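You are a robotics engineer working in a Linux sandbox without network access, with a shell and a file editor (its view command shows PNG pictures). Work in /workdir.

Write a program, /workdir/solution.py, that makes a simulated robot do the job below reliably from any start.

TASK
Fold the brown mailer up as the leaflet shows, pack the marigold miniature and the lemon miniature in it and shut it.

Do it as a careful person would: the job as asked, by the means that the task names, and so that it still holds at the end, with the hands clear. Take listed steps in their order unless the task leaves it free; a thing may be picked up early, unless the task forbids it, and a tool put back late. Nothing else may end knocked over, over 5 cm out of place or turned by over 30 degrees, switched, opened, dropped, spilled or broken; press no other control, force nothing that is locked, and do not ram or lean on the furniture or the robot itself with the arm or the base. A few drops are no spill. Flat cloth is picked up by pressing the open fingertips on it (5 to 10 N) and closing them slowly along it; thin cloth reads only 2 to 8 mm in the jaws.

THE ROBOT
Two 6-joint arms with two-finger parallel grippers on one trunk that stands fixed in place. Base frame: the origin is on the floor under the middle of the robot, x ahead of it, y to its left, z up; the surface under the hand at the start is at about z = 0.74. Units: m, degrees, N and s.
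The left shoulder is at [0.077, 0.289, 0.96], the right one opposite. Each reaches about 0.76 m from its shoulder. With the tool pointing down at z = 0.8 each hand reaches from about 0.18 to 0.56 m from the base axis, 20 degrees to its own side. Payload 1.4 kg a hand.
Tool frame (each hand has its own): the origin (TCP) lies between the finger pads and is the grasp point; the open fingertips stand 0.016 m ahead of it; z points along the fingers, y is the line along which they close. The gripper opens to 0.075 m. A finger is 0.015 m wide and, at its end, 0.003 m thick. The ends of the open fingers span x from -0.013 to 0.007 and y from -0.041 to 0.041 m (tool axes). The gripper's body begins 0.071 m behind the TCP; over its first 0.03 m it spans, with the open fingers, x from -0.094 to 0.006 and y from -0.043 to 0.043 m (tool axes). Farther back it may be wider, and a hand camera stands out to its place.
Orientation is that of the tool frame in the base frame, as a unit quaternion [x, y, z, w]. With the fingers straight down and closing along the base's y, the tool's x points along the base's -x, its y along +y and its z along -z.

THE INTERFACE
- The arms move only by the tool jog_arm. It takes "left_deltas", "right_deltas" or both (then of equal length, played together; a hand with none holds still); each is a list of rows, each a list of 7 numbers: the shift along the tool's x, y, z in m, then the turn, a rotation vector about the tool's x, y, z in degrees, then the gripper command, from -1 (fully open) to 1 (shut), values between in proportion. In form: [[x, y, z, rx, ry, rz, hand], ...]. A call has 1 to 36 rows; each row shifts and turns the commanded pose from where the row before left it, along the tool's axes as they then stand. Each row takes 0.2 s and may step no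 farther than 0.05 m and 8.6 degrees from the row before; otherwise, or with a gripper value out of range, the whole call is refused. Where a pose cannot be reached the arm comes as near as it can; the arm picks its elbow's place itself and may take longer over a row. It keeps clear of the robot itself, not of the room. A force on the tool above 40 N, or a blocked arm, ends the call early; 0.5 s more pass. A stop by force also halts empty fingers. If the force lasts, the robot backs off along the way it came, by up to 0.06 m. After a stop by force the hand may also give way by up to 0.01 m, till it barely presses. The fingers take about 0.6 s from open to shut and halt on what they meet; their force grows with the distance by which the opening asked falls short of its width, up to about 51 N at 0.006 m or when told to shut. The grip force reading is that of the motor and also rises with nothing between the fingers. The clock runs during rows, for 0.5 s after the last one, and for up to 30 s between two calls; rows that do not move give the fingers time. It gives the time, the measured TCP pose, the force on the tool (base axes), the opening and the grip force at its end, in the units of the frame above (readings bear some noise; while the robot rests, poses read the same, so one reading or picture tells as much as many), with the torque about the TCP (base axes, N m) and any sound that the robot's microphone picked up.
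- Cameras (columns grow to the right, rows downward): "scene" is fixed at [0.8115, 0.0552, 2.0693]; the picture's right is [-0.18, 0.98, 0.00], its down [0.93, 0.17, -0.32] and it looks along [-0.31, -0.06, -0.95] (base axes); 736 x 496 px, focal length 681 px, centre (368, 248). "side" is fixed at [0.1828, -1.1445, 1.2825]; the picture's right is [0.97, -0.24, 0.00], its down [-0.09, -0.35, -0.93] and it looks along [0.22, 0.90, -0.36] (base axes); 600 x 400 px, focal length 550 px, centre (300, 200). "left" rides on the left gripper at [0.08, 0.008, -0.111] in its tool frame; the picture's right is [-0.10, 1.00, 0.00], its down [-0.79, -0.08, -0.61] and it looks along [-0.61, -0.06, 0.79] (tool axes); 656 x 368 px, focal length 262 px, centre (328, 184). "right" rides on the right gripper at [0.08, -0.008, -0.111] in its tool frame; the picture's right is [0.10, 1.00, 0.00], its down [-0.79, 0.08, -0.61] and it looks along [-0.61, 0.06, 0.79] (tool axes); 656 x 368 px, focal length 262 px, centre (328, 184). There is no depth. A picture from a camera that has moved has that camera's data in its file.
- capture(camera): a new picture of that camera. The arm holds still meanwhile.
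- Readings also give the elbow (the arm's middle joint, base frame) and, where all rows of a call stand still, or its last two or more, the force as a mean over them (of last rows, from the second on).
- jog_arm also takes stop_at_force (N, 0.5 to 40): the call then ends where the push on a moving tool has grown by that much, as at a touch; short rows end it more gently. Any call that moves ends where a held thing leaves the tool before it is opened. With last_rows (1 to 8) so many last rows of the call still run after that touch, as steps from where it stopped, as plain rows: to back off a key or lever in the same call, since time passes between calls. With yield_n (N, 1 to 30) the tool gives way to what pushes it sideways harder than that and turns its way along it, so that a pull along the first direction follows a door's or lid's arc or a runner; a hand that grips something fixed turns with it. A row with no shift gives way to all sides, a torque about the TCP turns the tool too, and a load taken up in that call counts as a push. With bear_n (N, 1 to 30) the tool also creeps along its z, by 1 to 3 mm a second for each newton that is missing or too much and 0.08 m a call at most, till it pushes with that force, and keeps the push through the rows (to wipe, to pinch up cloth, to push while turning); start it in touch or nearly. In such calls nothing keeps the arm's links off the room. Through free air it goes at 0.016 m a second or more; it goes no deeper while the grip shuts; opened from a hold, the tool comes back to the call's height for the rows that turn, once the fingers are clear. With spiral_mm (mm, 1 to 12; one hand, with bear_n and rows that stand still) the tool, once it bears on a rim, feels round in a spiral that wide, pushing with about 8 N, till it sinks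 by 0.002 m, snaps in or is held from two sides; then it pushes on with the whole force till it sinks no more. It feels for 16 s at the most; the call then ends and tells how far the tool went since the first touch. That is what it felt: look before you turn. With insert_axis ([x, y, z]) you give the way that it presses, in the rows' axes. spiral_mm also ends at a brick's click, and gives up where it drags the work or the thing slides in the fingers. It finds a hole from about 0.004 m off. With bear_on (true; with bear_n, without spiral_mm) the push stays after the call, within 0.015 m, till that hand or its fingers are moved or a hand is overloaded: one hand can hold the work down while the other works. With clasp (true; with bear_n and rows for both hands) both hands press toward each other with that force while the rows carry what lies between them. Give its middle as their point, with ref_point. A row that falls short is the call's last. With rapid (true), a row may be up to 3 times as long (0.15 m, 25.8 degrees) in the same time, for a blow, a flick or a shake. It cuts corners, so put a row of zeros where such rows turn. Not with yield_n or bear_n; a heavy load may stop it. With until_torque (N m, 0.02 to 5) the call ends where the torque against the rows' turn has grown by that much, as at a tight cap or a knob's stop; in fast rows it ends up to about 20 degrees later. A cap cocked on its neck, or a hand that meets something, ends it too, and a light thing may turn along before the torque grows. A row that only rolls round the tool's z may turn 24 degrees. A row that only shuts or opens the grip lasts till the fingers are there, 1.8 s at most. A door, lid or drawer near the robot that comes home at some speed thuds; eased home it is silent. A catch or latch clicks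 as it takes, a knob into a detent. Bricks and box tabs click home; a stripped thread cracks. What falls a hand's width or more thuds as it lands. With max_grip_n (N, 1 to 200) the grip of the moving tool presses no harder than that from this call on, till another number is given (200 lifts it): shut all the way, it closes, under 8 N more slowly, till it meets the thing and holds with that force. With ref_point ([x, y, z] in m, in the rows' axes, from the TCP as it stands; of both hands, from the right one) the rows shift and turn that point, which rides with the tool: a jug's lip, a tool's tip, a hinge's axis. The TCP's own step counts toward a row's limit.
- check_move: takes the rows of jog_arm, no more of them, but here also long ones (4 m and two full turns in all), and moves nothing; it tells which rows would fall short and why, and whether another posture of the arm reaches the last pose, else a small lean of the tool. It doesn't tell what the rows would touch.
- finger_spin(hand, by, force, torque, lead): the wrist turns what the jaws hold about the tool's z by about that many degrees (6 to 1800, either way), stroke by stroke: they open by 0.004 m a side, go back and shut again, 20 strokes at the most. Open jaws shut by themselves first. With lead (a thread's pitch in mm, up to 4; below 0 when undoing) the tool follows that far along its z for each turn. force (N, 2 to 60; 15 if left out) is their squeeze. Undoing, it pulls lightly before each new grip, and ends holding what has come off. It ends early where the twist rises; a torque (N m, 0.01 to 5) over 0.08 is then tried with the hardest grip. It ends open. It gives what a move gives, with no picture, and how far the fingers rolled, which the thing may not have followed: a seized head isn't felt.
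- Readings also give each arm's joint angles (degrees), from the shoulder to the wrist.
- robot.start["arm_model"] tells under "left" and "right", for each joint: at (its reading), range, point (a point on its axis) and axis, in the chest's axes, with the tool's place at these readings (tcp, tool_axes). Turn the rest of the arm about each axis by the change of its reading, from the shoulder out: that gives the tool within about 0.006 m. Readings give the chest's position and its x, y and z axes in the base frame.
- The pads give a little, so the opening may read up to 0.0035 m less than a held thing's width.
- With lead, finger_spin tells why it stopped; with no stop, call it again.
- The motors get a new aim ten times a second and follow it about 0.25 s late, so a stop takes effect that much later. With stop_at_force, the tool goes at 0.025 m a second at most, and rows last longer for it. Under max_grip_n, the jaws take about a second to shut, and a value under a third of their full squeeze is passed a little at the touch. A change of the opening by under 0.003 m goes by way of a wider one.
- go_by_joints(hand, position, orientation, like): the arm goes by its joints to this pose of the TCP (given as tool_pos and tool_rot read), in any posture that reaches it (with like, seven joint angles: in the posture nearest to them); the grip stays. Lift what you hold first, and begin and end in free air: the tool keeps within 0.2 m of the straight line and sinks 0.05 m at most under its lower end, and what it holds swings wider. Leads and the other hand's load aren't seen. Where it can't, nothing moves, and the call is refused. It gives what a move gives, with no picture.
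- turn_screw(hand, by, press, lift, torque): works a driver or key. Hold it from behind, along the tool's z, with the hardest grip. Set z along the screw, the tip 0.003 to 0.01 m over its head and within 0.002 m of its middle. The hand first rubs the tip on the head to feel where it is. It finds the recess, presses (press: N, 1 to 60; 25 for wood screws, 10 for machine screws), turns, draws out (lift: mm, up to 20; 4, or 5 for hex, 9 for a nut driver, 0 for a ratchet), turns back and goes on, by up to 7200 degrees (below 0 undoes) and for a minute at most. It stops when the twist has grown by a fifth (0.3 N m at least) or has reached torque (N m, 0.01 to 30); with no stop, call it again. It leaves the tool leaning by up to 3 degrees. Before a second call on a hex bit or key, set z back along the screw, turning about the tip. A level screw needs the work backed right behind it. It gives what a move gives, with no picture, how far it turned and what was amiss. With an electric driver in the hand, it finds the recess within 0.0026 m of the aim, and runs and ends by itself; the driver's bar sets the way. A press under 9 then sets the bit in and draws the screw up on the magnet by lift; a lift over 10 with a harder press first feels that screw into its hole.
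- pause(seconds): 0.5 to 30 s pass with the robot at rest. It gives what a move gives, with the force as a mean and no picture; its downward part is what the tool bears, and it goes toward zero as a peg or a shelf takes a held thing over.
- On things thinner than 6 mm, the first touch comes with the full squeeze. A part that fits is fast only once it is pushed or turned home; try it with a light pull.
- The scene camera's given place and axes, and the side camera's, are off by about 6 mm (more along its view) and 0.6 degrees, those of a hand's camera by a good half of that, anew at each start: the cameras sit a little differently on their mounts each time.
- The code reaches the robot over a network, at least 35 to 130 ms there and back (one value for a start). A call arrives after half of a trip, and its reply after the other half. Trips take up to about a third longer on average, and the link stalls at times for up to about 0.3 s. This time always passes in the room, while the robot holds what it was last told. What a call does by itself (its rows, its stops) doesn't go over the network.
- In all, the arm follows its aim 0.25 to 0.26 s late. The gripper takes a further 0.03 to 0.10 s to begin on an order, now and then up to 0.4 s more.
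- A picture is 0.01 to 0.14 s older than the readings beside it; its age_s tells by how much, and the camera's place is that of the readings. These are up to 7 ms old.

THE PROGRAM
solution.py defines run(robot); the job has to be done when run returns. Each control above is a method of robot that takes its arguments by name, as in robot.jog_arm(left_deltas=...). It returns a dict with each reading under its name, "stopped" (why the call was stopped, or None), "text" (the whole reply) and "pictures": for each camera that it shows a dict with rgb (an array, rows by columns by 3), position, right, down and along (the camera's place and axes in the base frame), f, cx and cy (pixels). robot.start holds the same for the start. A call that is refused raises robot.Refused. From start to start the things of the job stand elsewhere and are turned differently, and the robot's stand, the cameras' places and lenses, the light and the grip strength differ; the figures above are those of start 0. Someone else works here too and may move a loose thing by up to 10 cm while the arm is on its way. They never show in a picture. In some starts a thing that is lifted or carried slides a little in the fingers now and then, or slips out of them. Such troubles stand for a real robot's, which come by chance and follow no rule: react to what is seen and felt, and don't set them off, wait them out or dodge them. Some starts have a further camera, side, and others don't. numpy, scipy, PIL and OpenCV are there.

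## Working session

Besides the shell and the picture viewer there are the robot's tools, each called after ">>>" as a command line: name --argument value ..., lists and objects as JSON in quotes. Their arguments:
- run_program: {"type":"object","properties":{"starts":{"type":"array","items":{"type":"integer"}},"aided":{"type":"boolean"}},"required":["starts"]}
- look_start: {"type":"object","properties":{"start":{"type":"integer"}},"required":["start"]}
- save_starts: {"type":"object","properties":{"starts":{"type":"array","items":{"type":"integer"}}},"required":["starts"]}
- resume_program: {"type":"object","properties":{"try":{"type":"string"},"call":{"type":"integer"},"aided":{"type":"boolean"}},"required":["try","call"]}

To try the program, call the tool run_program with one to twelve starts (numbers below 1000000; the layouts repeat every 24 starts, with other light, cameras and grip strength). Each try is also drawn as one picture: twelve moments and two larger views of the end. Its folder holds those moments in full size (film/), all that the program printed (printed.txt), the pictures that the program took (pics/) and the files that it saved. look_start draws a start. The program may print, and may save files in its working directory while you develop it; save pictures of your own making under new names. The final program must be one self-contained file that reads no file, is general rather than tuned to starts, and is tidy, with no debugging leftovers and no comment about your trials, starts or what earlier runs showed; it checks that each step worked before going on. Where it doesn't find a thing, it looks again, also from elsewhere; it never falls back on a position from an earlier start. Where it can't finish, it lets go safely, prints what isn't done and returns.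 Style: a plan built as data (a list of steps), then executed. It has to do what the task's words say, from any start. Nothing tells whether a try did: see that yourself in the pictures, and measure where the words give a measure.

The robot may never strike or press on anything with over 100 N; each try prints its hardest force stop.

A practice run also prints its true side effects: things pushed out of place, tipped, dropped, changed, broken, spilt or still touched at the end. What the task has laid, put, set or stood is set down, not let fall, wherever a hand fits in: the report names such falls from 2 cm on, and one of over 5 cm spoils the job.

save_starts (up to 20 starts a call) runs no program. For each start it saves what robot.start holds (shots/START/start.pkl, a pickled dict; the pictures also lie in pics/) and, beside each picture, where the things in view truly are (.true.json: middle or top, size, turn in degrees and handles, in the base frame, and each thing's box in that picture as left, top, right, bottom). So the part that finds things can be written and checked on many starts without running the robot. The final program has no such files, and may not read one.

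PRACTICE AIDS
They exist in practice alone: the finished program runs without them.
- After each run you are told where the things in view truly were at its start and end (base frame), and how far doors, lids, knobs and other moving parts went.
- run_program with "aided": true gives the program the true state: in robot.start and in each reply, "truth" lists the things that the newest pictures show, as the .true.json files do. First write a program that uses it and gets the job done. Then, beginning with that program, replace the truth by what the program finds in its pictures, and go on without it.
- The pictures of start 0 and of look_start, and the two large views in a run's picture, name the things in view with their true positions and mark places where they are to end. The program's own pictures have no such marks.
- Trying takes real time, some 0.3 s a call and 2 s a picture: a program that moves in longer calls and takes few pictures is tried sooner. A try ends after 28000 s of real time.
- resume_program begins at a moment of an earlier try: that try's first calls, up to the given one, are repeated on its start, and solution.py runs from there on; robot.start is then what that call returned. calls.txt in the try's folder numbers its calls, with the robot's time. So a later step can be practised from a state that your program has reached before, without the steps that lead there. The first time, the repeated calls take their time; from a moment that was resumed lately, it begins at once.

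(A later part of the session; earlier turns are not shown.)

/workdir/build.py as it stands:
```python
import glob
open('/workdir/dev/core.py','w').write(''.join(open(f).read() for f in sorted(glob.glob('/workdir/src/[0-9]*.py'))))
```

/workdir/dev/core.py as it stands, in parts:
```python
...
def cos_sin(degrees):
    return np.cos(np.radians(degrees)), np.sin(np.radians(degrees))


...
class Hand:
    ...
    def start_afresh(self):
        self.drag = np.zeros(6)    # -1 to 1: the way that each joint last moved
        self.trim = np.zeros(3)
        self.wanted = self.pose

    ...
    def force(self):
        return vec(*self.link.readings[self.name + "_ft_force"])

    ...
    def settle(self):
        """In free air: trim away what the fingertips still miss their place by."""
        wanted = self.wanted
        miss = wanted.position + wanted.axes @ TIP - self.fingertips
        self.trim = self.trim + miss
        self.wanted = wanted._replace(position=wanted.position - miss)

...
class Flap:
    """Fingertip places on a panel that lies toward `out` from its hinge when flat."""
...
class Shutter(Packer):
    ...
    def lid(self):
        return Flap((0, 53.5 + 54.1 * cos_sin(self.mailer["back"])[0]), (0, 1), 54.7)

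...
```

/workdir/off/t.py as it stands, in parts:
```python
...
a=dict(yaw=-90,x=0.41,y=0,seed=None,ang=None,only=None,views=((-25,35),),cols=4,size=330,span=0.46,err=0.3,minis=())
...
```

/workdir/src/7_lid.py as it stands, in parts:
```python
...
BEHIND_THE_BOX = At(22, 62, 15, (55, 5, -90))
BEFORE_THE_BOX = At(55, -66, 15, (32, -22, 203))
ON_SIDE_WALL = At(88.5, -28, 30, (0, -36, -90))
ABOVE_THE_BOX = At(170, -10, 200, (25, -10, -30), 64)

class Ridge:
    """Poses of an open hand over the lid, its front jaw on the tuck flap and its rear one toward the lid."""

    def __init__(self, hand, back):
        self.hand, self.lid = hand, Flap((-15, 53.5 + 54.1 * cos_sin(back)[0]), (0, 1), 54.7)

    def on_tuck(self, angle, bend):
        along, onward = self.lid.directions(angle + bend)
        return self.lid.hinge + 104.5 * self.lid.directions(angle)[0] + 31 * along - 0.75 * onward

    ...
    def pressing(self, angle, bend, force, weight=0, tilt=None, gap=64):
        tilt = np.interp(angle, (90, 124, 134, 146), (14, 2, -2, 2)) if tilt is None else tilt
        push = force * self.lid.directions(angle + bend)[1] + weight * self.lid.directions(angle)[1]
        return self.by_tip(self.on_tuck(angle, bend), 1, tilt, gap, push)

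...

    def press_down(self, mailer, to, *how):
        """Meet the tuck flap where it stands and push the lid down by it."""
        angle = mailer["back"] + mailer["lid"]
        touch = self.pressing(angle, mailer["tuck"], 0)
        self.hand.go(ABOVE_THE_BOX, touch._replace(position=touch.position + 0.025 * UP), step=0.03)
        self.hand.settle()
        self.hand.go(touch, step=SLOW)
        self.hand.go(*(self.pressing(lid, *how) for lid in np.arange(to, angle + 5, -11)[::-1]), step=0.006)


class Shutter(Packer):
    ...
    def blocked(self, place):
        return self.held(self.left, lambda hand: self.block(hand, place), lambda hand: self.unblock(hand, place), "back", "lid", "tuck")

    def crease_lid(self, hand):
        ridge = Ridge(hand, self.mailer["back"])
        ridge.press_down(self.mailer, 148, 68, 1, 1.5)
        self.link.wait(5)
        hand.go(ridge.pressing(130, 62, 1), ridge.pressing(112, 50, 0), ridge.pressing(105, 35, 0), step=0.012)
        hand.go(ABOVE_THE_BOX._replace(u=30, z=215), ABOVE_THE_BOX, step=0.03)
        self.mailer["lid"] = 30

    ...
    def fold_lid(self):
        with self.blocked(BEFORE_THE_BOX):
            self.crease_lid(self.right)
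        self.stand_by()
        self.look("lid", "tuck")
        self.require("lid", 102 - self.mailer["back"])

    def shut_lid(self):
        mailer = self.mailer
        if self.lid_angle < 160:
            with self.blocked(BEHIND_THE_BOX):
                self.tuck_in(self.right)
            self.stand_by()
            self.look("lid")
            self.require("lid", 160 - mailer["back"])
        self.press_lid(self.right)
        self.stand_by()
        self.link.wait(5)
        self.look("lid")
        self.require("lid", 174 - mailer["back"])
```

```bash
cd /workdir; cat off/lid.sh; cat off/t.py; sed -n 1,200p dev/sim.py; cat dev/dbg.py
```

```text
#!/bin/bash
# lid.sh stages extra-angles [more args]
st=$1; ex=$2; shift; shift
python /workdir/off/t.py $st x=0.415 "ang={'B':87,'F':85,'L':6,'lfe':89,'lbe':89,'rfe':89,'rbe':89,'lo':90,'lt':90,'li':90,'ro':90,'rt':90,'ri':90,$ex}" "minis=((0.415,0.035,90),(0.415,-0.035,90))" "$@" 2>&1 | sed -E 's/(lfe|lbe|rfe|rbe|lo|lt|li|ro|rt|ri)=[0-9]+ //g' | cut -c1-200
import sys,os; sys.path.insert(0,'/workdir/dev'); os.chdir('/workdir/off'); os.system('python /workdir/build.py')
from sim import Fake
import dbg,core,numpy as np; dbg.P=print; dbg.Dev.dump=lambda *a:None
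core.SAG[:]=0; core.PLAY[:]=0
a=dict(yaw=-90,x=0.41,y=0,seed=None,ang=None,only=None,views=((-25,35),),cols=4,size=330,span=0.46,err=0.3,minis=())
for s in sys.argv[2:]: k,v=s.split('=',1); a[k]=eval(v)
for k in list(a):
    if k.isupper(): setattr(core,k,a[k])
r=Fake(c=(a['x'],a['y']),yaw=a['yaw'],seed=a['seed'],ang=a['ang'],err=a['err'],minis=a['minis']); d=dbg.Dev(r,truth='only'); d.job.look()
for h in d.job.hands: h.gap=0; h.start_afresh()
try: d.do(*sys.argv[1].split(','))
except core.Trouble as e: print('TROUBLE',e,d.where()); import traceback; print([f'{f.name}:{f.lineno}' for f in traceback.extract_tb(e.__traceback__)])
if a['only']!=0: r.sheet(views=a['views'],only=a['only'],cols=a['cols'],size=a['size'],span=a['span'])
"offline stand-in for the robot: own arm + box model, for designing motions"
import os, numpy as np, mujoco, cv2, copy
from lib import *
def mir(P): return [(-u,v) for u,v in P]
def flip(P): return [(u,-v) for u,v in P]
def rect(u,v0,v1): return [(-u,v0),(u,v0),(u,v1),(-u,v1)]
EAR=[(88.3,55.5),(135,55.5),(138,59),(138,89.5),(112,104.5),(88.3,106.3)]
WING=[(82.4,109.5),(95,113),(106,121),(116,133),(123,144),(129,156),(129,192),(82.4,208.5)]
TUCK=[(-78.5,212.1),(78.5,212.1),(78.5,242),(73,255),(60,261),(-60,261),(-73,255),(-78.5,242)]
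PAN={'base':(None,None,None,[(-90,-53),(90,-53),(90,53),(-90,53)],0),
 'F':('base',(0,-53.5),(-1,0),rect(88.3,-106.7,-53.5),176),'B':('base',(0,53.5),(1,0),rect(88.3,53.5,107.6),176),
 'L':('B',(0,107.6),(1,0),rect(82.4,107.6,212.1),165),'T':('L',(0,212.1),(1,0),TUCK,157)}
for s,k in((1,'r'),(-1,'l')):
    m=(lambda P:P) if s>0 else mir
    PAN[k+'fe']=('F',(s*88.3,0),(0,-s),m(flip(EAR)),51); PAN[k+'be']=('B',(s*88.3,0),(0,-s),m(EAR),51); PAN[k+'w']=('L',(s*82.4,0),(0,-s),m(WING),100)
    PAN[k+'o']=('base',(s*90.8,0),(0,-s),m([(90.8,-54.3),(144.9,-54.3),(144.9,54.3),(90.8,54.3)]),107)
    PAN[k+'t']=(k+'o',(s*144.9,0),(0,-s),m([(144.9,-52),(149.5,-51.3),(149.5,51.3),(144.9,52)]),104)
    PAN[k+'i']=(k+'t',(s*149.5,0),(0,-s),m([(149.5,-51),(202.3,-48.5),(202.3,48.5),(149.5,51)]),102)
TH=1.5; STICKY=('T','ri','li','F','L')
FING=[(x,y,z) for z,x0,t in((16,-7,3),(-10,-24,7),(-71,-90,20)) for x in(x0,6) for y in(0,t)]
f=lambda P:' '.join('%.5f'%(x/1000) for p in P for x in p)
def xml(c,yaw,mu,minis):
    assets=''
    def body(n):
        nonlocal assets
        par,pv,ax,poly,ln=PAN[n]; assets+=f'<mesh name="{n}" vertex="{f([(u,v,z) for u,v in poly for z in(-TH/2,TH/2)])}"/>'
        j='<freejoint/>' if par is None else f'<joint name="{n}" pos="{f([(*pv,0)])}" axis="{ax[0]} {ax[1]} 0" range="-90 178" limited="true" armature="4e-6" damping="{ln*(4e-5 if n=="B" else 1.5e-5)}" frictionloss="{ln*17e-5}" solimpfriction="0.995 0.999 0.001" solreffriction="0.003 1"/>'
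        at=f'pos="{c[0]} {c[1]} {0.74+TH/2000}" euler="0 0 {yaw}"' if par is None else ''
        return f'<body name="{n}" {at}>{j}<geom name="{n}" type="mesh" mesh="{n}" density="330" friction="{(float(os.environ.get('MU',1.1)) if n in 'TL' else 1.6) if n in STICKY else mu}"/>'+''.join(body(k) for k in PAN if PAN[k][0]==n)+'</body>'
    box=body('base'); arms=''; act=''
    for s in(1,-1): assets+=f'<mesh name="fing{s}" vertex="{f([(x,s*y,z) for x,y,z in FING])}"/>'
    for h in HANDS:
        s=SG[h]; ct='contype="2" conaffinity="1"'; G='gravcomp="1"'; I=lambda m:f'<inertial pos="0 0 0.05" mass="{m}" diaginertia="0.002 0.002 0.002"/>'
        J=lambda i,ax,fr:f'<joint name="{h}{i}" axis="{ax}" frictionloss="{fr}" armature="0.03"/>'
        fing=''.join(f'<body {G}><joint name="{h}f{k}" type="slide" axis="0 {k} 0" armature="0.3" damping="30"/><geom name="{h[0]}.fing{k}" type="mesh" mesh="fing{k}" mass="0.03" friction="0.7" {ct}/></body>' for k in(1,-1))
        arms+=f'''<body pos="0.06 {s*0.3} 0.96" {G}>{J(0,f"0 0 {-s}",0.35)}{I(0.2)}<body pos="0.02 0 0" {G}>{J(1,"0 1 0",1.2)}{I(0.8)}<geom name="{h[0]}.upper" type="capsule" fromto="0 0 0 0 0 0.264" size="0.035" {ct}/>
<body pos="0 0 0.264" {G}>{J(2,"0 1 0",0.5)}{I(0.6)}<geom name="{h[0]}.fore" type="capsule" fromto="-0.06 0 0 -0.06 0 0.245" size="0.033" {ct}/>
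<body pos="-0.06 0 0.245" {G}>{J(3,"0 1 0",0.14)}{I(0.3)}<geom name="{h[0]}.j4" type="capsule" fromto="0 0 0 0 0 0.07" size="0.033" {ct}/><geom name="{h[0]}.j5" type="capsule" fromto="0 0 0.0733 -0.055 0 0.0733" size="0.03" {ct}/>
<body pos="0 0 0.0733" {G}>{J(4,f"{-s} 0 0",0.16)}{I(0.2)}<body {G}>{J(5,f"0 0 {-s}",0.17)}{I(0.3)}<body name="{h}" pos="0.044 0 0.167" {G}><body name="{h}true" {G}>{I(0.01)}
<geom name="{h[0]}.slab" type="box" pos="-0.044 0 -0.086" size="0.05 0.043 0.015" {ct}/><geom name="{h[0]}.motor" type="cylinder" pos="-0.044 0 -0.14" size="0.032 0.04" {ct}/>
<geom name="{h[0]}.cam" type="box" pos="0.086 {s*0.008} -0.119" size="0.012 0.012 0.012" {ct}/><geom name="{h[0]}.stalk" type="capsule" fromto="-0.02 0 -0.125 0.08 {s*0.008} -0.122" size="0.004" {ct}/>{fing}</body></body></body></body></body></body></body></body>'''
        act+=''.join(f'<position joint="{h}{i}" kp="{kp}" kv="{kv}"/>' for i,(kp,kv) in enumerate(((250,8),(400,14),(250,12),(13,1.2),(15,1),(15,1))))
        act+=''.join(f'<position name="{h}f{k}" joint="{h}f{k}" kp="17000" forcerange="-51 51"/>' for k in(1,-1))
    ms=''.join(f'<body name="m{i}" pos="{p[0]} {p[1]} 0.748" euler="0 0 {p[2]}"><freejoint/><geom name="m{i}" type="box" size="0.026 0.037 0.008" mass="0.03" friction="0.6"/></body>' for i,p in enumerate(minis))
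    eq=''.join(f'<joint name="lock{k}" joint1="{k}" polycoef="1.5708 0 0 0 0" active="false"/>' for k in('ro','rt','ri','lo','lt','li'))
    return f'''<mujoco><option timestep="0.001" integrator="implicitfast" cone="elliptic" impratio="20" noslip_iterations="2"/><default><geom solref="0.003 1" solimp="0.97 0.995 0.0005"/></default><asset>{assets}</asset>
<worldbody><geom name="table" type="plane" size="2 2 1" pos="0 0 0.74" friction="0.7" conaffinity="3"/>{box}{ms}{arms}</worldbody><actuator>{act}</actuator><equality>{eq}</equality></mujoco>'''
NAME={v:k for k,v in PARTS.items()}
class Fake:
    class Refused(Exception): pass
    def __init__(s,c=(0.41,0.0),yaw=-90,seed=None,ang=None,err=1.0,minis=()):
        rng=np.random.default_rng(seed); s.rng=rng; e=0 if seed is None else err
        s.m=m=mujoco.MjModel.from_xml_string(xml(c,yaw,0.5+e*rng.uniform(-.1,.15),minis)); s.d=d=mujoco.MjData(m)
        s.K=[k for k in PAN if k!='base']; s.qa=A([m.joint(k).qposadr[0] for k in s.K]); s.ji=A([m.joint(k).id for k in s.K]); s.ln=A([PAN[k][4] for k in s.K])/1000
        s.mx=np.zeros(len(s.K)); s.th0=np.zeros(len(s.K)); s.ratio=0.53*(1+e*rng.uniform(-.05,.05)); s.cmd={}; s.g={}; s.touch={}; s.gap=(9,''); s.snaps=[]; s.marg=(999,)
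        for k,a in (ang or {}).items():
            i=s.K.index(k); s.mx[i]=a/s.ratio/1.2+10 if a>0 else 0; s.th0[i]=a-min(9,a/6); d.qpos[s.qa[i]]=np.radians(a)
        s.aq={h:A([m.joint(h+str(i)).qposadr[0] for i in range(6)]) for h in HANDS}; s.av={h:A([m.joint(h+str(i)).dofadr[0] for i in range(6)]) for h in HANDS}
        for n,h in enumerate(HANDS):
            s.cmd[h]=(A([0.3,SG[h]*0.35,0.97]),D); s.g[h]=1; q=s.q(h,*s.cmd[h]); d.qpos[s.aq[h]]=q; d.ctrl[8*n:8*n+6]=q
            m.body(h+'true').pos[:]=e*rng.normal(size=3)*[0.002,0.002,0.001]; m.body(h+'true').quat[:]=np.roll(Rot.from_rotvec(e*rng.normal(size=3)*0.04).as_quat(),1)
        s.aim=d.ctrl.copy(); s.run(0.3); s.start=s.reply()
    def q(s,h,p,R):
        q,mg=ik(h,p,R); s.marg=min(s.marg,(round(float(mg)),h[0],*[int(x) for x in q])); q=np.clip(q,LIM[:,0],LIM[:,1]); q[4]-=90; return np.radians(q)
    def crease(s):
        a=np.degrees(s.d.qpos[s.qa]); s.mx=np.maximum(s.mx,abs(a)); mx=np.maximum(s.mx,10); w=mx-s.ratio*(mx-10); k=0.62*s.ln*(1+0.003*mx)/w; band=0.17*s.ln/k
        for sg in(1,-1):
            x=sg*a; p=sg*s.th0; full=lambda r:np.minimum(np.maximum(r*(x-10)-band,0),x-w) if r==s.ratio else np.where(x>10,r*(x-10)-band,-999)
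            p=np.maximum(p,np.minimum(x-w-band*(x>10)*0,np.maximum(s.ratio*(x-10)-band,0))); p+=np.maximum(0,full(s.ratio*1.2)-p)*0.005/2.2; s.th0=sg*p
        s.m.jnt_stiffness[s.ji]=np.degrees(k); s.m.qpos_spring[s.qa]=np.radians(s.th0)
        A_=dict(zip(s.K,a))
        for n,k in enumerate('rl'):
            if abs(A_[k+'o']-90)<7 and abs(A_[k+'o']+A_[k+'t']+A_[k+'i']-270)<4 and A_[k+'t']>55: s.d.eq_active[3*n:3*n+3]=1
    def run(s,T):
        m,d=s.m,s.d
        for i in range(int(round(T/0.005))):
            k=np.tile([0.035]*6+[0.03]*2,2); d.ctrl[:]+=(s.aim-d.ctrl)*k; s.crease(); mujoco.mj_step(m,d,5)
            if i%10==0:
                for j,c in enumerate(d.contact):
                    a,b=m.geom(c.geom1).name,m.geom(c.geom2).name
                    if '.' in a or '.' in b:
                        F=np.zeros(6); mujoco.mj_contactForce(m,d,j,F); key=':'.join(sorted((a,b),key=lambda x:'.' not in x)).replace('fing1','f').replace('fing-1','f'); s.touch[key]=max(s.touch.get(key,0),F[0])
    def hands_gap(s):
        G={h:[i for i in range(s.m.ngeom) if s.m.geom(i).name.startswith(h+'.')] for h in 'lr'}
        return min((round(1000*(mujoco.mj_geomDistance(s.m,s.d,a,b,0.12,None) or 0.12)),s.m.geom(a).name+'/'+s.m.geom(b).name) for a in G['l'] for b in G['r'])
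    def jog_arm(s,left_deltas=None,right_deltas=None,max_grip_n=None,**kw):
        rows={h:r for h,r in(('left',left_deltas),('right',right_deltas)) if r}
        assert all(np.linalg.norm(x[:3])<=.05 and np.linalg.norm(x[3:6])<=8.6 and abs(x[6])<=1 for r in rows.values() for x in r)
        for h in rows:
            if max_grip_n:
                for k in(1,-1): s.m.actuator(f'{h}f{k}').forcerange[0]=-min(51,max_grip_n)
        for i in range(len(next(iter(rows.values())))):
            for half in(0,1):
                for h,r in rows.items():
                    p,R=s.cmd[h]; x=A(r[i]); n=8*HANDS.index(h); t=0.5+half/2
                    c=(p+R@x[:3]*t,R@Rot.from_rotvec(np.radians(x[3:6])*t).as_matrix()); s.aim[n:n+6]=s.q(h,*c); s.aim[n+6:n+8]=0.0375*(1-x[6])/2-(0.003 if x[6]>=1 else 0)*(s.opening(h)>0.0005)
                    if half: s.cmd[h]=c
                s.run(0.1)
            g=s.hands_gap(); s.gap=min(s.gap,g) if s.gap[1] else g
        s.run(0.5); return s.reply()
    def opening(s,h): return float(sum(s.d.joint(f'{h}f{k}').qpos[0] for k in(1,-1)))
    def pause(s,seconds): s.run(seconds); return s.reply()
    def capture(s,camera): r=s.reply(); r['pictures']={camera:None}; return r
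    def reply(s):
        m,d=s.m,s.d; r={'time':d.time,'stopped':None,'text':'','pictures':{}}
        for n,h in enumerate(HANDS):
            b=d.body(h); r[h+'_tool_pos']=b.xpos.copy(); r[h+'_tool_rot']=np.roll(b.xquat,-1); r[h+"_opening"]=max(0,s.opening(h))+0.001*any(k.startswith(h[0]+".f:") and "table" not in k and v>15 for k,v in s.touch.items())*(s.opening(h)<0.001); r[h+'_grasp_force']=abs(d.actuator_force[8*n+6])
            Jp,Jr=np.zeros((3,m.nv)),np.zeros((3,m.nv)); mujoco.mj_jacBody(m,d,Jp,Jr,b.id); J=np.vstack([Jp,Jr])[:,s.av[h]]
            r[h+'_ft_force']=-np.linalg.lstsq(J.T,d.actuator_force[8*n:8*n+6],rcond=1e-3)[0][:3].round(1)
        b=d.body('base'); R=b.xmat.reshape(3,3)
        r['truth']=[{'name':'brown mailer','centre':[round(float(x),4) for x in b.xpos],'yaw':round(float(np.degrees(np.arctan2(R[1,0],R[0,0]))),1),'tilt':round(float(np.degrees(np.arccos(min(1,R[2,2]))))),'R':R.copy()}]
        r['truth']+=[{'name':'brown mailer '+NAME[k],'now':round(float(np.degrees(d.qpos[q])),1)} for k,q in zip(s.K,s.qa)]
        return r
    def report(s):
        o=' '.join(f'{k}={v:.0f}' for k,v in s.touch.items())+f' | gap{s.gap[0]}{" "+s.gap[1] if s.gap[0]<25 else ""} lim{s.marg[:2] if s.marg[0]>15 else s.marg}'; s.touch={}; s.gap=(9,''); s.marg=(999,); return o
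    def shapes(s):
        from scipy.spatial import ConvexHull
        m,d=s.m,s.d; out=[]
        for i in range(m.ngeom):
            g=m.geom(i); t=g.type[0]; z=g.size
            if t==0 or g.name[2:] in('upper',): continue
            if t==7: k=g.dataid[0]; V=m.mesh_vert[m.mesh_vertadr[k]:m.mesh_vertadr[k]+m.mesh_vertnum[k]]
            elif t==6: V=A([[a,b,c] for a in(-1,1) for b in(-1,1) for c in(-1,1)])*z
            else: V=A([[z[0]*np.cos(a),z[0]*np.sin(a),c*z[1]] for a in np.arange(10)*0.628 for c in(-1,1)])
            V=V@d.geom_xmat[i].reshape(3,3).T+d.geom_xpos[i]; H=ConvexHull(V)
            out.append((V,H.simplices,H.equations[:,:3],(150,90,80) if g.name[:2]=='l.' else (80,130,80) if g.name[:2]=='r.' else (200,200,255) if g.name[0]=='m' else (110,170,220)))
        return out
    def shot(s,tag=''): s.snaps.append((tag,s.shapes(),s.d.body('base').xpos.copy()))
    def sheet(s,path='/workdir/v/a.jpg',views=((-25,35),),cols=4,size=360,span=0.46,only=None):
        T=[]
        for tag,sh,c in (s.snaps if only is None else [s.snaps[i] for i in only]):
            for az,el in views:
                a,e=np.radians([az,el]); al=A([np.cos(a)*np.cos(e),-np.sin(a)*np.cos(e),-np.sin(e)]); rt=unit(np.cross(al,[0,0,1])); dn=np.cross(al,rt)
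                im=np.full((size,size,3),235,'u1'); Z=np.full((size,size),9.0)
                for V,S,N,col in sh:
                    Q=(V-c-[0.02,0,0.06])@np.c_[rt,dn,al]; px=Q[:,:2]*size/span+size/2
                    for tri,n in zip(S,N):
                        if n@al>-1e-3: continue
                        x0,y0=np.clip(px[tri].min(0).astype(int),0,size); x1,y1=np.clip(px[tri].max(0).astype(int)+2,0,size)
                        if x1<=x0 or y1<=y0: continue
                        mk=np.zeros((y1-y0,x1-x0),'u1'); cv2.fillConvexPoly(mk,((px[tri]-[x0,y0])*16).astype('i4'),1,shift=4)
                        try: w=np.linalg.solve(np.c_[px[tri],np.ones(3)],Q[tri,2])
                        except Exception: continue
                        zz=np.clip(w[0]*np.arange(x0,x1)[None]+w[1]*np.arange(y0,y1)[:,None]+w[2],Q[tri,2].min(),Q[tri,2].max()); k=(mk>0)&(zz<Z[y0:y1,x0:x1])
                        Z[y0:y1,x0:x1][k]=zz[k]; im[y0:y1,x0:x1][k]=np.clip(A(col)*(0.75+0.35*(n@unit([-0.5,-0.3,0.8]))),0,255)
                im[np.abs(cv2.Laplacian(np.minimum(Z,1),cv2.CV_64F))>0.004]=40; cv2.putText(im,tag,(4,14),0,0.45,(0,0,200),1); T.append(im)
        T+=[T[0]*0]*(-len(T)%cols); cv2.imwrite(path,np.vstack([np.hstack(T[i:i+cols]) for i in range(0,len(T),cols)]))
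"development harness: logs every call, lets the truth stand in for look(), resumes from a logged state"
import sys,os,pickle,inspect,copy,time
import numpy as np, core
from core import *
np.set_printoptions(precision=1,suppress=True,linewidth=200)
def P(*a):
    with open('out.txt','a') as f: print(*a,file=f)
SHORT={'front':'F','back':'B','lid':'L','tuck':'T'}
for s in('left','right'):
    for a,b in(('front ear','fe'),('back ear','be'),('wing','w'),('outer','o'),('top','t'),('inner','i')): SHORT[f'{s} {a}']=s[0]+b
LONG={v:k for k,v in SHORT.items()}
def key(n): return n[13:].replace('wall top','top').replace(' wall','').replace(' flap','').replace('lid wing','wing')
MID={k:(np.min(p.outline,0)+np.max(p.outline,0))/2 for k,p in PANELS.items()}
def chain(k): return [] if k=='base' else [k]+chain(PANELS[k].parent)
def loadlog(d):
    o=[]
    with open('/workdir/runs/'+d+'/log.pkl','rb') as f:
        while True:
            try: o.append(pickle.load(f))
            except EOFError: return o
def variant(): return int(os.getcwd().split('start')[-1])//24
class Halt(Exception): pass
SKIP=('link','mailer','frame','left','right','hands','robot')
class Dev:
    def __init__(s,robot,resume=None,truth=True,cams=None):
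        s.job=j=JOB[0](robot) if not resume else JOB[0](type('R',(),dict(start={'pictures':{},**robot.start})))
        j.link.robot=s.robot=robot; s.fake=type(robot).__name__=='Fake'; s.n=0; s.true=Mailer(); s.gauge=(np.zeros(3),0.); s.things={}; s.shown={}; s.cams=cams; s.t0=time.time()
        if resume:
            e=[e for e in loadlog(resume[0]) if e['n']==resume[1]][-1]; s.n=e['n']; s.gauge=e['gauge']; s.true.update(e['true']); s.things=e['things']
            j.mailer.update(e['mailer']); j.link.readings={**e['readings'],**robot.start}; vars(j).update(e['job'])
            for h in j.hands: vars(h).update(e['hands'][h.name])
        s.absorb(robot.start); real=j.link.call; look=j.look
        def call(control,**kw):
            try: r=real(control,**kw)
            except Trouble as t: P('   REFUSED',str(t)[:300]); raise
            s.n+=1; s.absorb(r); s.log(control,kw,r); s.dump(control,kw); return r
        j.link.call=call
        def cheat(*a,**kw):
            if truth=='only':
                (s.job.views() if cams else s.job.view('scene')) if not s.fake else None; r=1
            else: r=look(*a,**kw); s.compare()
            if truth: j.mailer.update(s.true)
            s.dump('look',{'creases':a}); return r
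        j.look=cheat
        cal=j.calibrate_all
        def calibrate_all():
            cal(); s.gauge=(np.zeros(3),0.); s.absorb(j.link.readings,s.first); t=s.true; d=wrap(j.mailer['yaw']-t['yaw']); s.gauge=(j.mailer.centre-yawed(d)@t.centre,d); s.absorb(j.link.readings,s.first)
            P('gauge',1000*(j.mailer.centre-vec(*s.first[0]['centre'])),round(d,1),*[f'\n {h.name} {h.offsets} {h.shift*1000} {h.mount[:3]*1000} {h.mount[3:]}' for h in j.hands]); s.dump('cal',{})
        j.calibrate_all=calibrate_all; s.first=[t for t in robot.start.get('truth',[]) if t['name']=='brown mailer']
    def dump(s,control,kw):
        j=s.job
        e=dict(n=s.n,control=control,camera=kw.get('camera'),creases=kw.get('creases'),gauge=s.gauge,true=dict(s.true),things=s.things,mailer=dict(j.mailer),readings={k:v for k,v in j.link.readings.items() if k not in('pictures','text','arm_model')},
               job={k:v for k,v in vars(j).items() if k not in SKIP+('slots',) and not callable(v)},hands={h.name:{k:v for k,v in vars(h).items() if k not in SKIP} for h in j.hands},where=s.where())
        with open('log.pkl','ab') as f: pickle.dump(e,f)
    def g(s,p): return s.gauge[0]+yawed(s.gauge[1])@vec(*p)
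    def absorb(s,r,truth=None):
        T=truth or r.get('truth') or []; m=s.true; parts={key(t['name']):t for t in T if 'now' in t}
        m.update({k:t['now'] for k,t in parts.items()})
        for t in T:
            if 'miniature' in t['name']: s.things={**s.things,t['name'].split()[0]:(*s.g(t['centre']),t['yaw']+s.gauge[1],t['tilt'])}
            if t['name']=='brown mailer':
                m['yaw']=wrap(t['yaw']+s.gauge[1]); c=s.g(t['centre']); s.tilt=t['tilt']; m['lying']=float(m['back']<3)
                if t['tilt']>3:
                    # lying on the back wall: the yaw comes from the hinges
                    ax=[p['axis'] for k,p in parts.items() if k in('back','lid','tuck') and 'axis' in p]+[-vec(*p['axis']) for k,p in parts.items() if k=='front' and 'axis' in p]
                    if ax: m['yaw']=wrap(np.degrees(np.arctan2(ax[0][1],ax[0][0]))+s.gauge[1])
                    if abs(t['tilt']-m['back'])<12: m['lying']=1.; c=c-m.axes@vec(0,0.0535*(1-cos_sin(t['tilt'])[0]),0)
                m['x'],m['y']=c[:2]; s.z=c[2]
        miss=sorted({p for k in parts for p in chain(k) if p not in parts})
        if miss and getattr(s,'tilt',9)<3 and all('centre' in t for t in parts.values()):
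            x0=vec(*[m[k] for k in miss])
            def res(x):
                pl=dict(zip(PANELS,Mailer({**m,**dict(zip(miss,x))}).placings())); return np.r_[np.concatenate([1000*(pl[k]@vec(*MID[k],1)-s.g(t['centre'])) for k,t in parts.items()]),0.05*(x-x0)]
            m.update(zip(miss,least_squares(res,x0,max_nfev=6).x))
    def where(s):
        f=sys._getframe(); o=[]
        while f:
            if f.f_code.co_filename.endswith('core.py') and f.f_code.co_name not in('call','play','go','together','sweep','<genexpr>','<listcomp>','view','wait'): o.append(f'{f.f_code.co_name}')
            f=f.f_back
        return '<'.join(o[:2])
    def rel(s):
        m,t=s.job.mailer,s.true; d=1000*m.axes.T@(t.centre-m.centre); return d[0],d[1],wrap(t['yaw']-m['yaw'])
    def compare(s):
        m,t=s.job.mailer,s.true; P('   look %.2f err %.1f %.1f %.1f'%(s.job.share,*s.rel()),' '.join(f'{SHORT.get(k,k)}={t[k]:.0f}{m[k]-t[k]:+.0f}' for k in SHORT if abs(m[k]-t[k])>3))
    def state(s): return ' '.join(f'{SHORT[k]}={s.true[k]:.0f}' for k in SHORT if abs(s.true[k])>1.5)
    def log(s,control,kw,r):
        j=s.job
        if r.get('stopped'): P('   STOP:',r['stopped'][:140])
        extra=[l for l in r['text'].split('\n') if l and not l.startswith(('stopped in','time','left_','right_','chest','truth','taken','stops so far')) and 'joints allow' not in l]
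        if extra: P('   >>',str(extra)[:260])
        if control=='capture': return
        ch={k:s.true[k] for k in SHORT if abs(s.true[k]-s.shown.get(k,0))>2.5}; s.shown.update(ch)
        o=f"[{s.n} {r['time']:.0f}s] {s.where()}{' wait' if control=='pause' else ''}: "+' '.join(f'{SHORT[k]}={v:.0f}' for k,v in ch.items()); d=s.rel()
        if max(map(abs,d))>1.5 or getattr(s,'tilt',0): o+=' box(%.0f %.0f %.0f t%.0f)'%(*d,getattr(s,'tilt',0))
        for h in j.hands:
            if h.name+'_deltas' in kw: o+=' %s(%.0f %.0f %.1f) F(%.0f %.0f %.0f)'%(h.name[0],*h.tip,*h.frame.axes.T@h.force*[-h.sign,1,1])+(' o%.1f'%h.opening if h.opening>0.5 else '')
        if s.fake: o+='  '+s.robot.report(); s.robot.shot(f'{s.n} {s.where()[:20]}')
        P(o)
    def mark(s,tag=''): P(f"== [{s.n}] {tag} ({s.true['x']:.3f} {s.true['y']:.3f} {s.true['yaw']:.0f}) {s.state()} {s.minis()} real {time.time()-s.t0:.0f}s")
    def minis(s):
        t=s.true; return ' '.join('%s(%.0f %.0f %.0f y%.0f t%.0f)'%(k[0],*1000*t.axes.T@(vec(*v[:3])-t.centre),wrap(v[3]-t['yaw']),v[4]) for k,v in s.things.items())
    def do(s,*steps):
        for st in steps:
            n,*a=st.split(':'); getattr(s.job,n)(*[getattr(s.job,x) if x in('left','right') and n not in('fold_ears','fold_side','fold_wing') else eval(x) if x[-1].isdigit() else x for x in a]); s.mark(st)
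    def plan(s,first=0,last=99):
        core.print=P
        for i,st in list(enumerate(PLAN))[first:last]:
            ok=s.job.attempt(st._replace(action=lambda job,*a:getattr(job,st.action.__name__)(*a))); s.mark(f'{i} {st.action.__name__} {" ".join(st.arguments)}')
            if not ok: P('GAVE UP'); break
    def need(s,**k):
        if any(s.true[LONG[n]]<v for n,v in k.items()): P('NOT MET',k); raise Halt
JOB=[getattr(core,'Job',None) or core.Shutter]
def guard(f):
    def run(robot):
        try: f(robot)
        except Halt: P('HALT')
        except Trouble as e: P('TROUBLE',str(e)[:200])
        except Exception: import traceback; P('CRASH',traceback.format_exc())
    return run
```

```bash
cd /workdir; cp -r src /tmp/src_075; python - <<'E'
import re
p='src/7_lid.py'; s=open(p).read()
s=s.replace('BEFORE_THE_BOX = At(55, -66, 15, (32, -22, 203))\n','')
s=s.replace('''    def __init__(self, hand, back):
        self.hand, self.lid = hand, Flap((-15, 53.5 + 54.1 * cos_sin(back)[0]), (0, 1), 54.7)
''','''    def __init__(self, hand, back, from_crease):
        self.hand, self.from_crease = hand, from_crease
        self.lid = Flap((-15, 53.5 + 54.1 * cos_sin(back)[0]), (0, 1), 54.7)
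''')
s=s.replace('+ 31 * along - 0.75 * onward','+ self.from_crease * along - 0.75 * onward')
s=s.replace('''    def press_down(self, mailer, to, *how):
        """Meet the tuck flap where it stands and push the lid down by it."""
        angle = mailer["back"] + mailer["lid"]
        touch = self.pressing(angle, mailer["tuck"], 0)
        self.hand.go(ABOVE_THE_BOX, touch._replace(position=touch.position + 0.025 * UP), step=0.03)
        self.hand.settle()
        self.hand.go(touch, step=SLOW)
        self.hand.go(*(self.pressing(lid, *how) for lid in np.arange(to, angle + 5, -11)[::-1]), step=0.006)
''','''    def press_down(self, angle, bend, rows):
        """Meet the tuck flap where it stands and push the lid down by it, through rows of angle, bend and force."""
        touch = self.pressing(angle, bend, 0)
        self.hand.go(ABOVE_THE_BOX, touch._replace(position=touch.position + 0.025 * UP), step=0.03)
        self.hand.settle()
        self.hand.go(touch, step=SLOW)
        rows = [(angle + 3, *rows[0][1:]), *(row for row in rows if row[0] > angle + 8)]
        self.hand.go(*(self.pressing(*row) for row in rows), step=0.006)
''')
s=s.replace('''        ridge = Ridge(hand, self.mailer["back"])
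        ridge.press_down(self.mailer, 148, 68, 1, 1.5)
''','''        ridge = Ridge(hand, self.mailer["back"], CC)
        ridge.press_down(self.lid_angle, self.mailer["tuck"], CR)
''')
s=s.replace('''        ridge = Ridge(hand, self.mailer["back"])
        ridge.press_down(self.mailer, 134, 76, 3)
''','''        ridge = Ridge(hand, self.mailer["back"], 31)
        ridge.press_down(self.lid_angle, self.mailer["tuck"], ((112, 76, 3), (123, 76, 3), (134, 76, 3)))
''')
s=s.replace('self.blocked(BEFORE_THE_BOX)','self.blocked(BEHIND_THE_BOX)')
s=s.replace('class Ridge:','CC = 20\nCR = ((100, 82, 1), (115, 82, 1), (130, 76, 1), (146, 70, 1))\n\n\nclass Ridge:')
open(p,'w').write(s)
p='off/t.py'; s=open(p).read()
s=s.replace("minis=())","minis=(),dv=0,dz=0)")
s=s.replace("for h in d.job.hands: h.gap=0; h.start_afresh()","d.job.right.shift=-np.array([a['dv'],0,a['dz']])/1000\nfor h in d.job.hands: h.gap=0; h.start_afresh()")
open(p,'w').write(s)
E
time off/lid.sh fold_lid "'lw':90,'rw':90,'T':54,'L':-3" only=0
```

```text
[1 5s] block<<lambda>: F=85 B=86 L=-3 T=54 lw=90 rw=90 l(22 84 15.3) F(2 -10 4)   | gap120 lim(15, 'l', -9, 3, 103, 73, 90, -9)
[2 6s] block<<lambda>:  l(21 63 16.0) F(1 10 -3)  l.slab:L=0 | gap120 lim(34, 'l')
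[3 7s] feel<hold_down:  l(21 62 15.8) F(1 10 -3)  l.slab:L=0 | gap120 lim(34, 'l')
[4 8s] feel<hold_down:  l(22 61 7.6) F(1 -8 4)   | gap120 lim(34, 'l')
[5 8s] feel<hold_down:  l(22 61 3.1) F(1 -8 4)   | gap120 lim(34, 'l')
[6 9s] feel<hold_down:  l(22 62 3.0) F(2 -10 6)  l.f:table=3 | gap120 lim(34, 'l')
[7 11s] hold_down<block:  l(22 62 2.4) F(0 9 12)  l.f:table=15 l.slab:L=0 | gap120 lim(35, 'l')
[8 15s] press_down<crease_lid:  r(-15 90 207.5) F(7 -11 -4) o64.0  l.f:table=15 l.slab:L=0 l.f:B=0 | gap120 lim(16, 'r')
[9 16s] press_down<crease_lid:  box(-2 1 1 t0) r(-16 92 185.3) F(-5 8 3) o64.0  l.f:table=15 l.f:B=1 l.slab:L=0 r.f:T=2 | gap107 lim(22, 'r')
[10 21s] press_down<crease_lid: B=91 L=54 T=73 box(-3 1 1 t0) r(-16 -16 106.6) F(-4 4 2) o64.1  l.f:table=15 r.f:T=5 l.f:B=1 | gap70 lim(34, 'r')
[11 26s] crease_lid<fold_lid wait:  box(-4 1 -0 t0)  l.f:table=15 r.f:T=3 l.f:B=1 | gap9  lim(999,)
[12 29s] crease_lid<fold_lid: B=87 L=28 T=56 box(-4 1 -1 t0) r(-15 48 176.4) F(4 -9 -2) o64.0  l.f:table=15 l.f:B=1 r.f:T=3 | gap68 lim(36, 'r')
[13 31s] crease_lid<fold_lid:  box(-4 1 -1 t0) r(169 -9 200.6) F(-3 6 1) o64.0  l.f:table=15 l.f:B=0 | gap113 lim(33, 'r')
[14 33s] unblock<<lambda>: B=84 box(-4 1 -1 t0) l(22 70 7.9) F(-0 -10 3)  l.f:table=15 l.f:B=0 | gap120 lim(33, 'l')
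[15 37s] unblock<<lambda>:  box(-4 1 -1 t0) l(190 -10 89.0) F(1 6 -2)   | gap120 lim(18, 'l')
[16 39s] stand_by<fold_lid: L=25 box(-4 1 -1 t0) l(210 -19 114.4) F(0 0 -3) r(210 -22 115.2) F(-0 -2 4)   | gap120 lim(35, 'r')
== [16] fold_lid (0.416 0.005 -90) F=84 B=83 L=25 T=56 lw=90 rw=90  real 10s
real	0m10.912s
user	0m10.934s
sys	0m0.079s
```

```bash
cd /workdir; cat > off/lidgrid.sh <<'E'
#!/bin/bash
# lidgrid.sh stages angles extra...
st=$1; an=$2; shift; shift
for mu in 0.5 1.1; do for e in "0 0" "5 -6" "5 6" "-5 -6" "-5 6" "8 -8"; do set -- "$@"; read dz dv <<< "$e"
echo "mu=$mu dz=$dz dv=$dv $(MU=$mu off/lid.sh $st "$an" only=0 dz=$dz dv=$dv "$@" | grep -E 'press_down.*L=|^==|TROUB' | sed -E 's/\[[0-9 s]*\]//; s/press_down<[a-z_]*://; s/l\.f:table=[0-9]* //; s/\| gap.*//; s/ r\([^)]*\) F\([^)]*\) o[0-9.]*//; s/lw=.*//; s/F=8. //' | tail -n 3 | tr '\n' ';')" & 
while [ $(jobs -r | wc -l) -ge 2 ]; do sleep 0.3; done; done; done; wait
E
chmod +x off/lidgrid.sh; sed -i "s#os.system('python /workdir/build.py')#os.environ.get('NB') or os.system('python /workdir/build.py')#" off/t.py; python build.py; export NB=1; time off/lidgrid.sh fold_lid "'lw':90,'rw':90,'T':54,'L':-3"
```

```text
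mu=0.5 dz=0 dv=0     l.slab:L=0 r.f:T=1 ;  B=91 L=60  r.f:T=4 ;==  fold_lid (0.417 0.002 -89) B=84 L=31 T=54 ;
mu=0.5 dz=5 dv=-6     l.slab:L=0 r.f:T=1 ;  B=91 L=55  r.f:T=3 ;==  fold_lid (0.417 0.002 -89) B=83 L=28 T=54 ;
mu=0.5 dz=-5 dv=-6    box(-0 -0 2 t0)  l.slab:L=0 r.f:T=0 ;  B=91 L=13 T=48 box(-3 -8 4 t0)  r.f:T=4 r.f:L=11 r.slab:T=1 ;TROUBLE the lid crease stands at 1 degrees ;
mu=0.5 dz=5 dv=6     l.slab:L=0 l.f:B=0 ;  B=91 L=56 box(-2 2 1 t0)  l.f:B=0 r.f:T=4 ;==  fold_lid (0.416 0.004 -89) B=83 L=28 T=54 ;
mu=0.5 dz=8 dv=-8     l.slab:L=0 r.f:T=1 ;  B=91 L=52  r.f:T=3 ;==  fold_lid (0.417 0.002 -89) B=83 L=26 T=56 ;
mu=0.5 dz=-5 dv=6    box(2 2 5 t0)  l.slab:L=1 r.f:T=1 ;  B=91 L=8 T=53 box(1 0 5 t0)  l.slab:L=0 r.f:L=5 r.f:T=0 r.slab:T=6 ;TROUBLE the lid crease stands at -2 degrees ;
mu=1.1 dz=5 dv=-6    box(-2 1 1 t0)  l.f:B=1 l.slab:L=0 r.f:T=2 ;  B=91 L=50 T=71 box(-2 1 1 t0)  r.f:T=4 l.f:B=0 ;==  fold_lid (0.416 0.005 -90) B=84 L=23 T=56 ;
mu=1.1 dz=0 dv=0    box(-2 1 1 t0)  l.f:B=1 l.slab:L=0 r.f:T=2 ;  B=91 L=54 T=73 box(-3 1 1 t0)  r.f:T=5 l.f:B=1 ;==  fold_lid (0.416 0.005 -90) B=83 L=25 T=56 ;
mu=1.1 dz=-5 dv=-6    box(-1 0 2 t0)  l.slab:L=1 r.f:T=0 ;  B=91 L=18 box(-4 -3 3 t0)  r.f:T=4 r.f:L=3 ;TROUBLE the lid crease stands at 3 degrees ;
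mu=1.1 dz=5 dv=6    box(-2 1 1 t0)  l.f:B=0 l.slab:L=0 ;  B=91 L=50 T=76 box(-4 1 0 t0)  l.f:B=1 l.slab:L=0 r.f:T=5 ;==  fold_lid (0.416 0.006 -90) B=83 L=22 T=56 ;
mu=1.1 dz=-5 dv=6    box(2 2 6 t0)  l.slab:L=2 r.f:T=1 ;  B=91 L=8 T=51 box(2 2 6 t0)  l.slab:L=1 r.f:T=1 r.f:L=5 r.slab:T=5 ;TROUBLE the lid crease stands at -1 degrees ;
mu=1.1 dz=8 dv=-8    box(-2 1 1 t0)  l.f:B=0 l.slab:L=0 r.f:T=1 ;  B=91 L=47 T=70 box(-2 1 1 t0)  r.f:T=3 l.f:B=0 ;==  fold_lid (0.416 0.004 -90) B=84 L=22 T=56 ;
real	1m0.132s
user	1m56.253s
sys	0m0.703s
```

```bash
cd /workdir; export NB=1; MU=1.1 off/lid.sh fold_lid "'lw':90,'rw':90,'T':54,'L':-3" dz=-5 dv=6 "only=[6,7,8,9]" "views=((-90,5),(-25,30))" span=0.4 | sed -n 7,12p
```

```text
[7 11s] hold_down<block:  l(22 62 2.4) F(0 9 12)  l.f:table=15 l.slab:L=0 | gap120 lim(35, 'l')
[8 15s] press_down<crease_lid: L=-7 T=41 box(2 1 5 t0) r(-12 87 205.7) F(8 -12 -4) o64.0  l.f:table=15 l.slab:L=4 r.f:T=3 | gap120 lim(16, 'r')
[9 16s] press_down<crease_lid:  box(2 2 6 t0) r(-17 92 184.0) F(1 -1 2) o64.0  l.f:table=15 l.slab:L=2 r.f:T=1 | gap102 lim(20, 'r')
[10 21s] press_down<crease_lid: B=91 L=8 T=51 box(2 2 6 t0) r(-21 6 115.4) F(-2 5 6) o64.2  l.f:table=15 l.slab:L=1 r.f:T=1 r.f:L=5 r.slab:T=5 | gap57 lim(27, 'r')
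[11 26s] crease_lid<fold_lid wait:  box(1 1 6 t0)  l.f:table=15 r.f:L=3 r.slab:T=3 | gap9  lim(999,)
[12 28s] crease_lid<fold_lid: B=87 L=-0 box(1 1 6 t0) r(-18 51 178.2) F(5 -9 -2) o64.0  l.f:table=15 r.f:L=2 r.slab:T=2 r.f:T=0 | gap54 lim(35, 'r')
```

View /workdir/v/a.jpg

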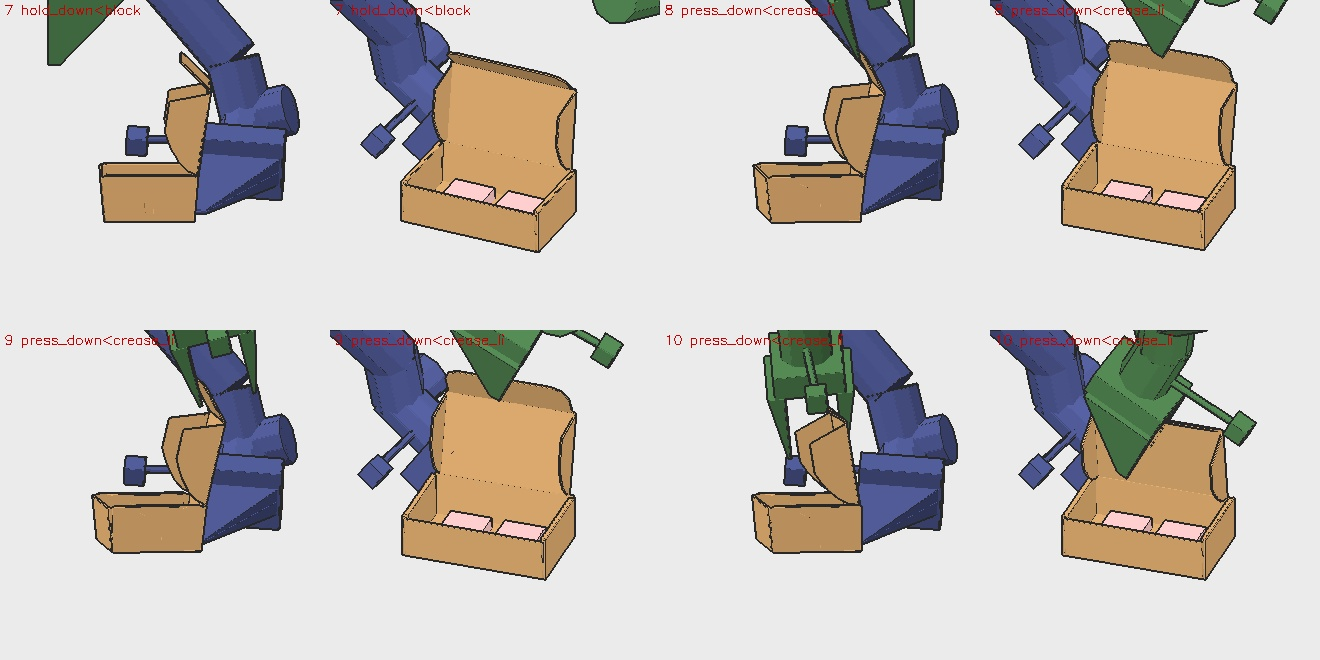

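```bash
cd /workdir; sed -i 's/touch.position + 0.025 \* UP/touch.position + 0.04 * UP/' src/7_lid.py; python build.py; export NB=1; off/lidgrid.sh fold_lid "'lw':90,'rw':90,'T':54,'L':-3"; echo; off/lidgrid.sh fold_lid "'lw':90,'rw':90,'T':46,'L':6"
```

```text
mu=0.5 dz=5 dv=-6     l.slab:L=0 r.f:T=1 ;  B=91 L=55  r.f:T=3 ;==  fold_lid (0.417 0.002 -89) B=83 L=28 T=54 ;
mu=0.5 dz=0 dv=0     l.slab:L=0 r.f:T=2 ;  B=91 L=60  r.f:T=4 ;==  fold_lid (0.417 0.003 -89) B=84 L=31 T=54 ;
mu=0.5 dz=-5 dv=-6   L=-0  r.f:T=3 ;  B=91 L=62  r.f:T=4 ;==  fold_lid (0.417 0.003 -89) B=84 L=32 T=56 ;
mu=0.5 dz=5 dv=6     l.slab:L=0 l.f:B=0 ;  B=91 L=56 box(-2 2 1 t0)  l.f:B=1 l.slab:L=0 r.f:T=4 ;==  fold_lid (0.416 0.004 -89) B=84 L=29 T=54 ;
mu=0.5 dz=-5 dv=6     l.slab:L=0 r.f:T=1 ;  B=91 L=64  r.f:T=4 r.f:L=7 ;==  fold_lid (0.416 0.002 -89) B=83 L=34 T=54 ;
mu=0.5 dz=8 dv=-8     l.slab:L=0 r.f:T=1 ;  B=91 L=52  r.f:T=3 ;==  fold_lid (0.417 0.002 -89) B=83 L=25 T=56 ;
mu=1.1 dz=5 dv=-6    box(-2 1 1 t0)  l.f:B=1 l.slab:L=0 r.f:T=2 ;  B=91 L=50 T=71 box(-2 1 1 t0)  r.f:T=4 l.f:B=1 ;==  fold_lid (0.416 0.005 -90) B=84 L=23 T=56 ;
mu=1.1 dz=0 dv=0    box(-2 1 1 t0)  l.f:B=0 l.slab:L=0 r.f:T=2 ;  B=91 L=54 T=73 box(-3 1 1 t0)  r.f:T=5 l.f:B=0 ;==  fold_lid (0.416 0.004 -90) B=83 L=25 T=56 ;
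mu=1.1 dz=5 dv=6    box(-2 1 2 t0)  l.f:B=0 l.slab:L=0 ;  B=91 L=50 T=76 box(-4 1 0 t0)  l.f:B=1 l.slab:L=0 r.f:T=5 ;==  fold_lid (0.416 0.006 -90) B=83 L=22 T=56 ;
mu=1.1 dz=-5 dv=-6   T=72 box(-0 1 3 t0)  l.f:B=0 l.slab:L=2 r.f:T=3 ;  B=91 L=54 T=76 box(-3 1 2 t0)  l.slab:L=1 r.f:T=5 ;==  fold_lid (0.416 0.005 -90) B=83 L=23 T=56 ;
mu=1.1 dz=8 dv=-8    box(-2 1 1 t0)  l.f:B=0 l.slab:L=0 r.f:T=2 ;  B=91 L=47 T=70 box(-2 1 1 t0)  r.f:T=3 l.f:B=0 ;==  fold_lid (0.416 0.005 -90) B=84 L=22 T=56 ;
mu=1.1 dz=-5 dv=6    box(-2 1 1 t0)  l.f:B=0 l.slab:L=0 r.f:T=3 ;  B=91 L=60 T=71 box(-4 1 1 t0)  r.f:T=9 l.f:B=2 ;==  fold_lid (0.416 0.005 -90) B=83 L=29 T=56 ;

mu=0.5 dz=5 dv=-6   B=91 L=57  r.f:T=2 ;==  fold_lid (0.415 0.000 -90) B=83 L=29 T=46 ;
mu=0.5 dz=0 dv=0   B=91 L=61  r.f:T=3 ;==  fold_lid (0.415 0.001 -90) B=83 L=32 T=46 ;
mu=0.5 dz=-5 dv=-6   L=9  r.f:T=2 ;  B=91 L=64  r.f:T=3 ;==  fold_lid (0.415 0.001 -90) B=83 L=34 T=46 ;
mu=0.5 dz=5 dv=6   B=91 L=57  r.f:T=3 ;==  fold_lid (0.416 0.002 -90) B=83 L=29 T=46 ;
mu=0.5 dz=-5 dv=6   B=91 L=63  r.f:T=2 r.f:L=2 ;==  fold_lid (0.415 0.000 -90) B=83 L=33 T=46 ;
mu=0.5 dz=8 dv=-8   B=91 L=55  r.f:T=2 ;==  fold_lid (0.415 0.000 -90) B=83 L=27 T=46 ;
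mu=1.1 dz=5 dv=-6   B=91 L=52 T=63  r.f:T=4 ;==  fold_lid (0.416 0.001 -91) B=83 L=25 T=48 ;
mu=1.1 dz=0 dv=0   B=91 L=57 T=60  r.f:T=5 l.f:B=1 ;==  fold_lid (0.416 0.001 -90) B=83 L=28 T=48 ;
mu=1.1 dz=5 dv=6   B=91 L=56 T=52 box(0 2 0 t0)  r.f:T=5 l.f:B=1 ;==  fold_lid (0.416 0.001 -90) B=83 L=27 T=48 ;
mu=1.1 dz=-5 dv=-6   B=91 L=60 T=60  r.f:T=7 ;==  fold_lid (0.416 -0.000 -91) B=83 L=29 T=48 ;
mu=1.1 dz=8 dv=-8   B=91 L=50 T=62  r.f:T=3 ;==  fold_lid (0.416 0.001 -91) B=83 L=24 T=48 ;
mu=1.1 dz=-5 dv=6   B=91 L=64 box(1 2 0 t0)  r.f:T=7 l.f:B=2 ;==  fold_lid (0.416 -0.000 -90) B=83 L=32 T=47 ;
```

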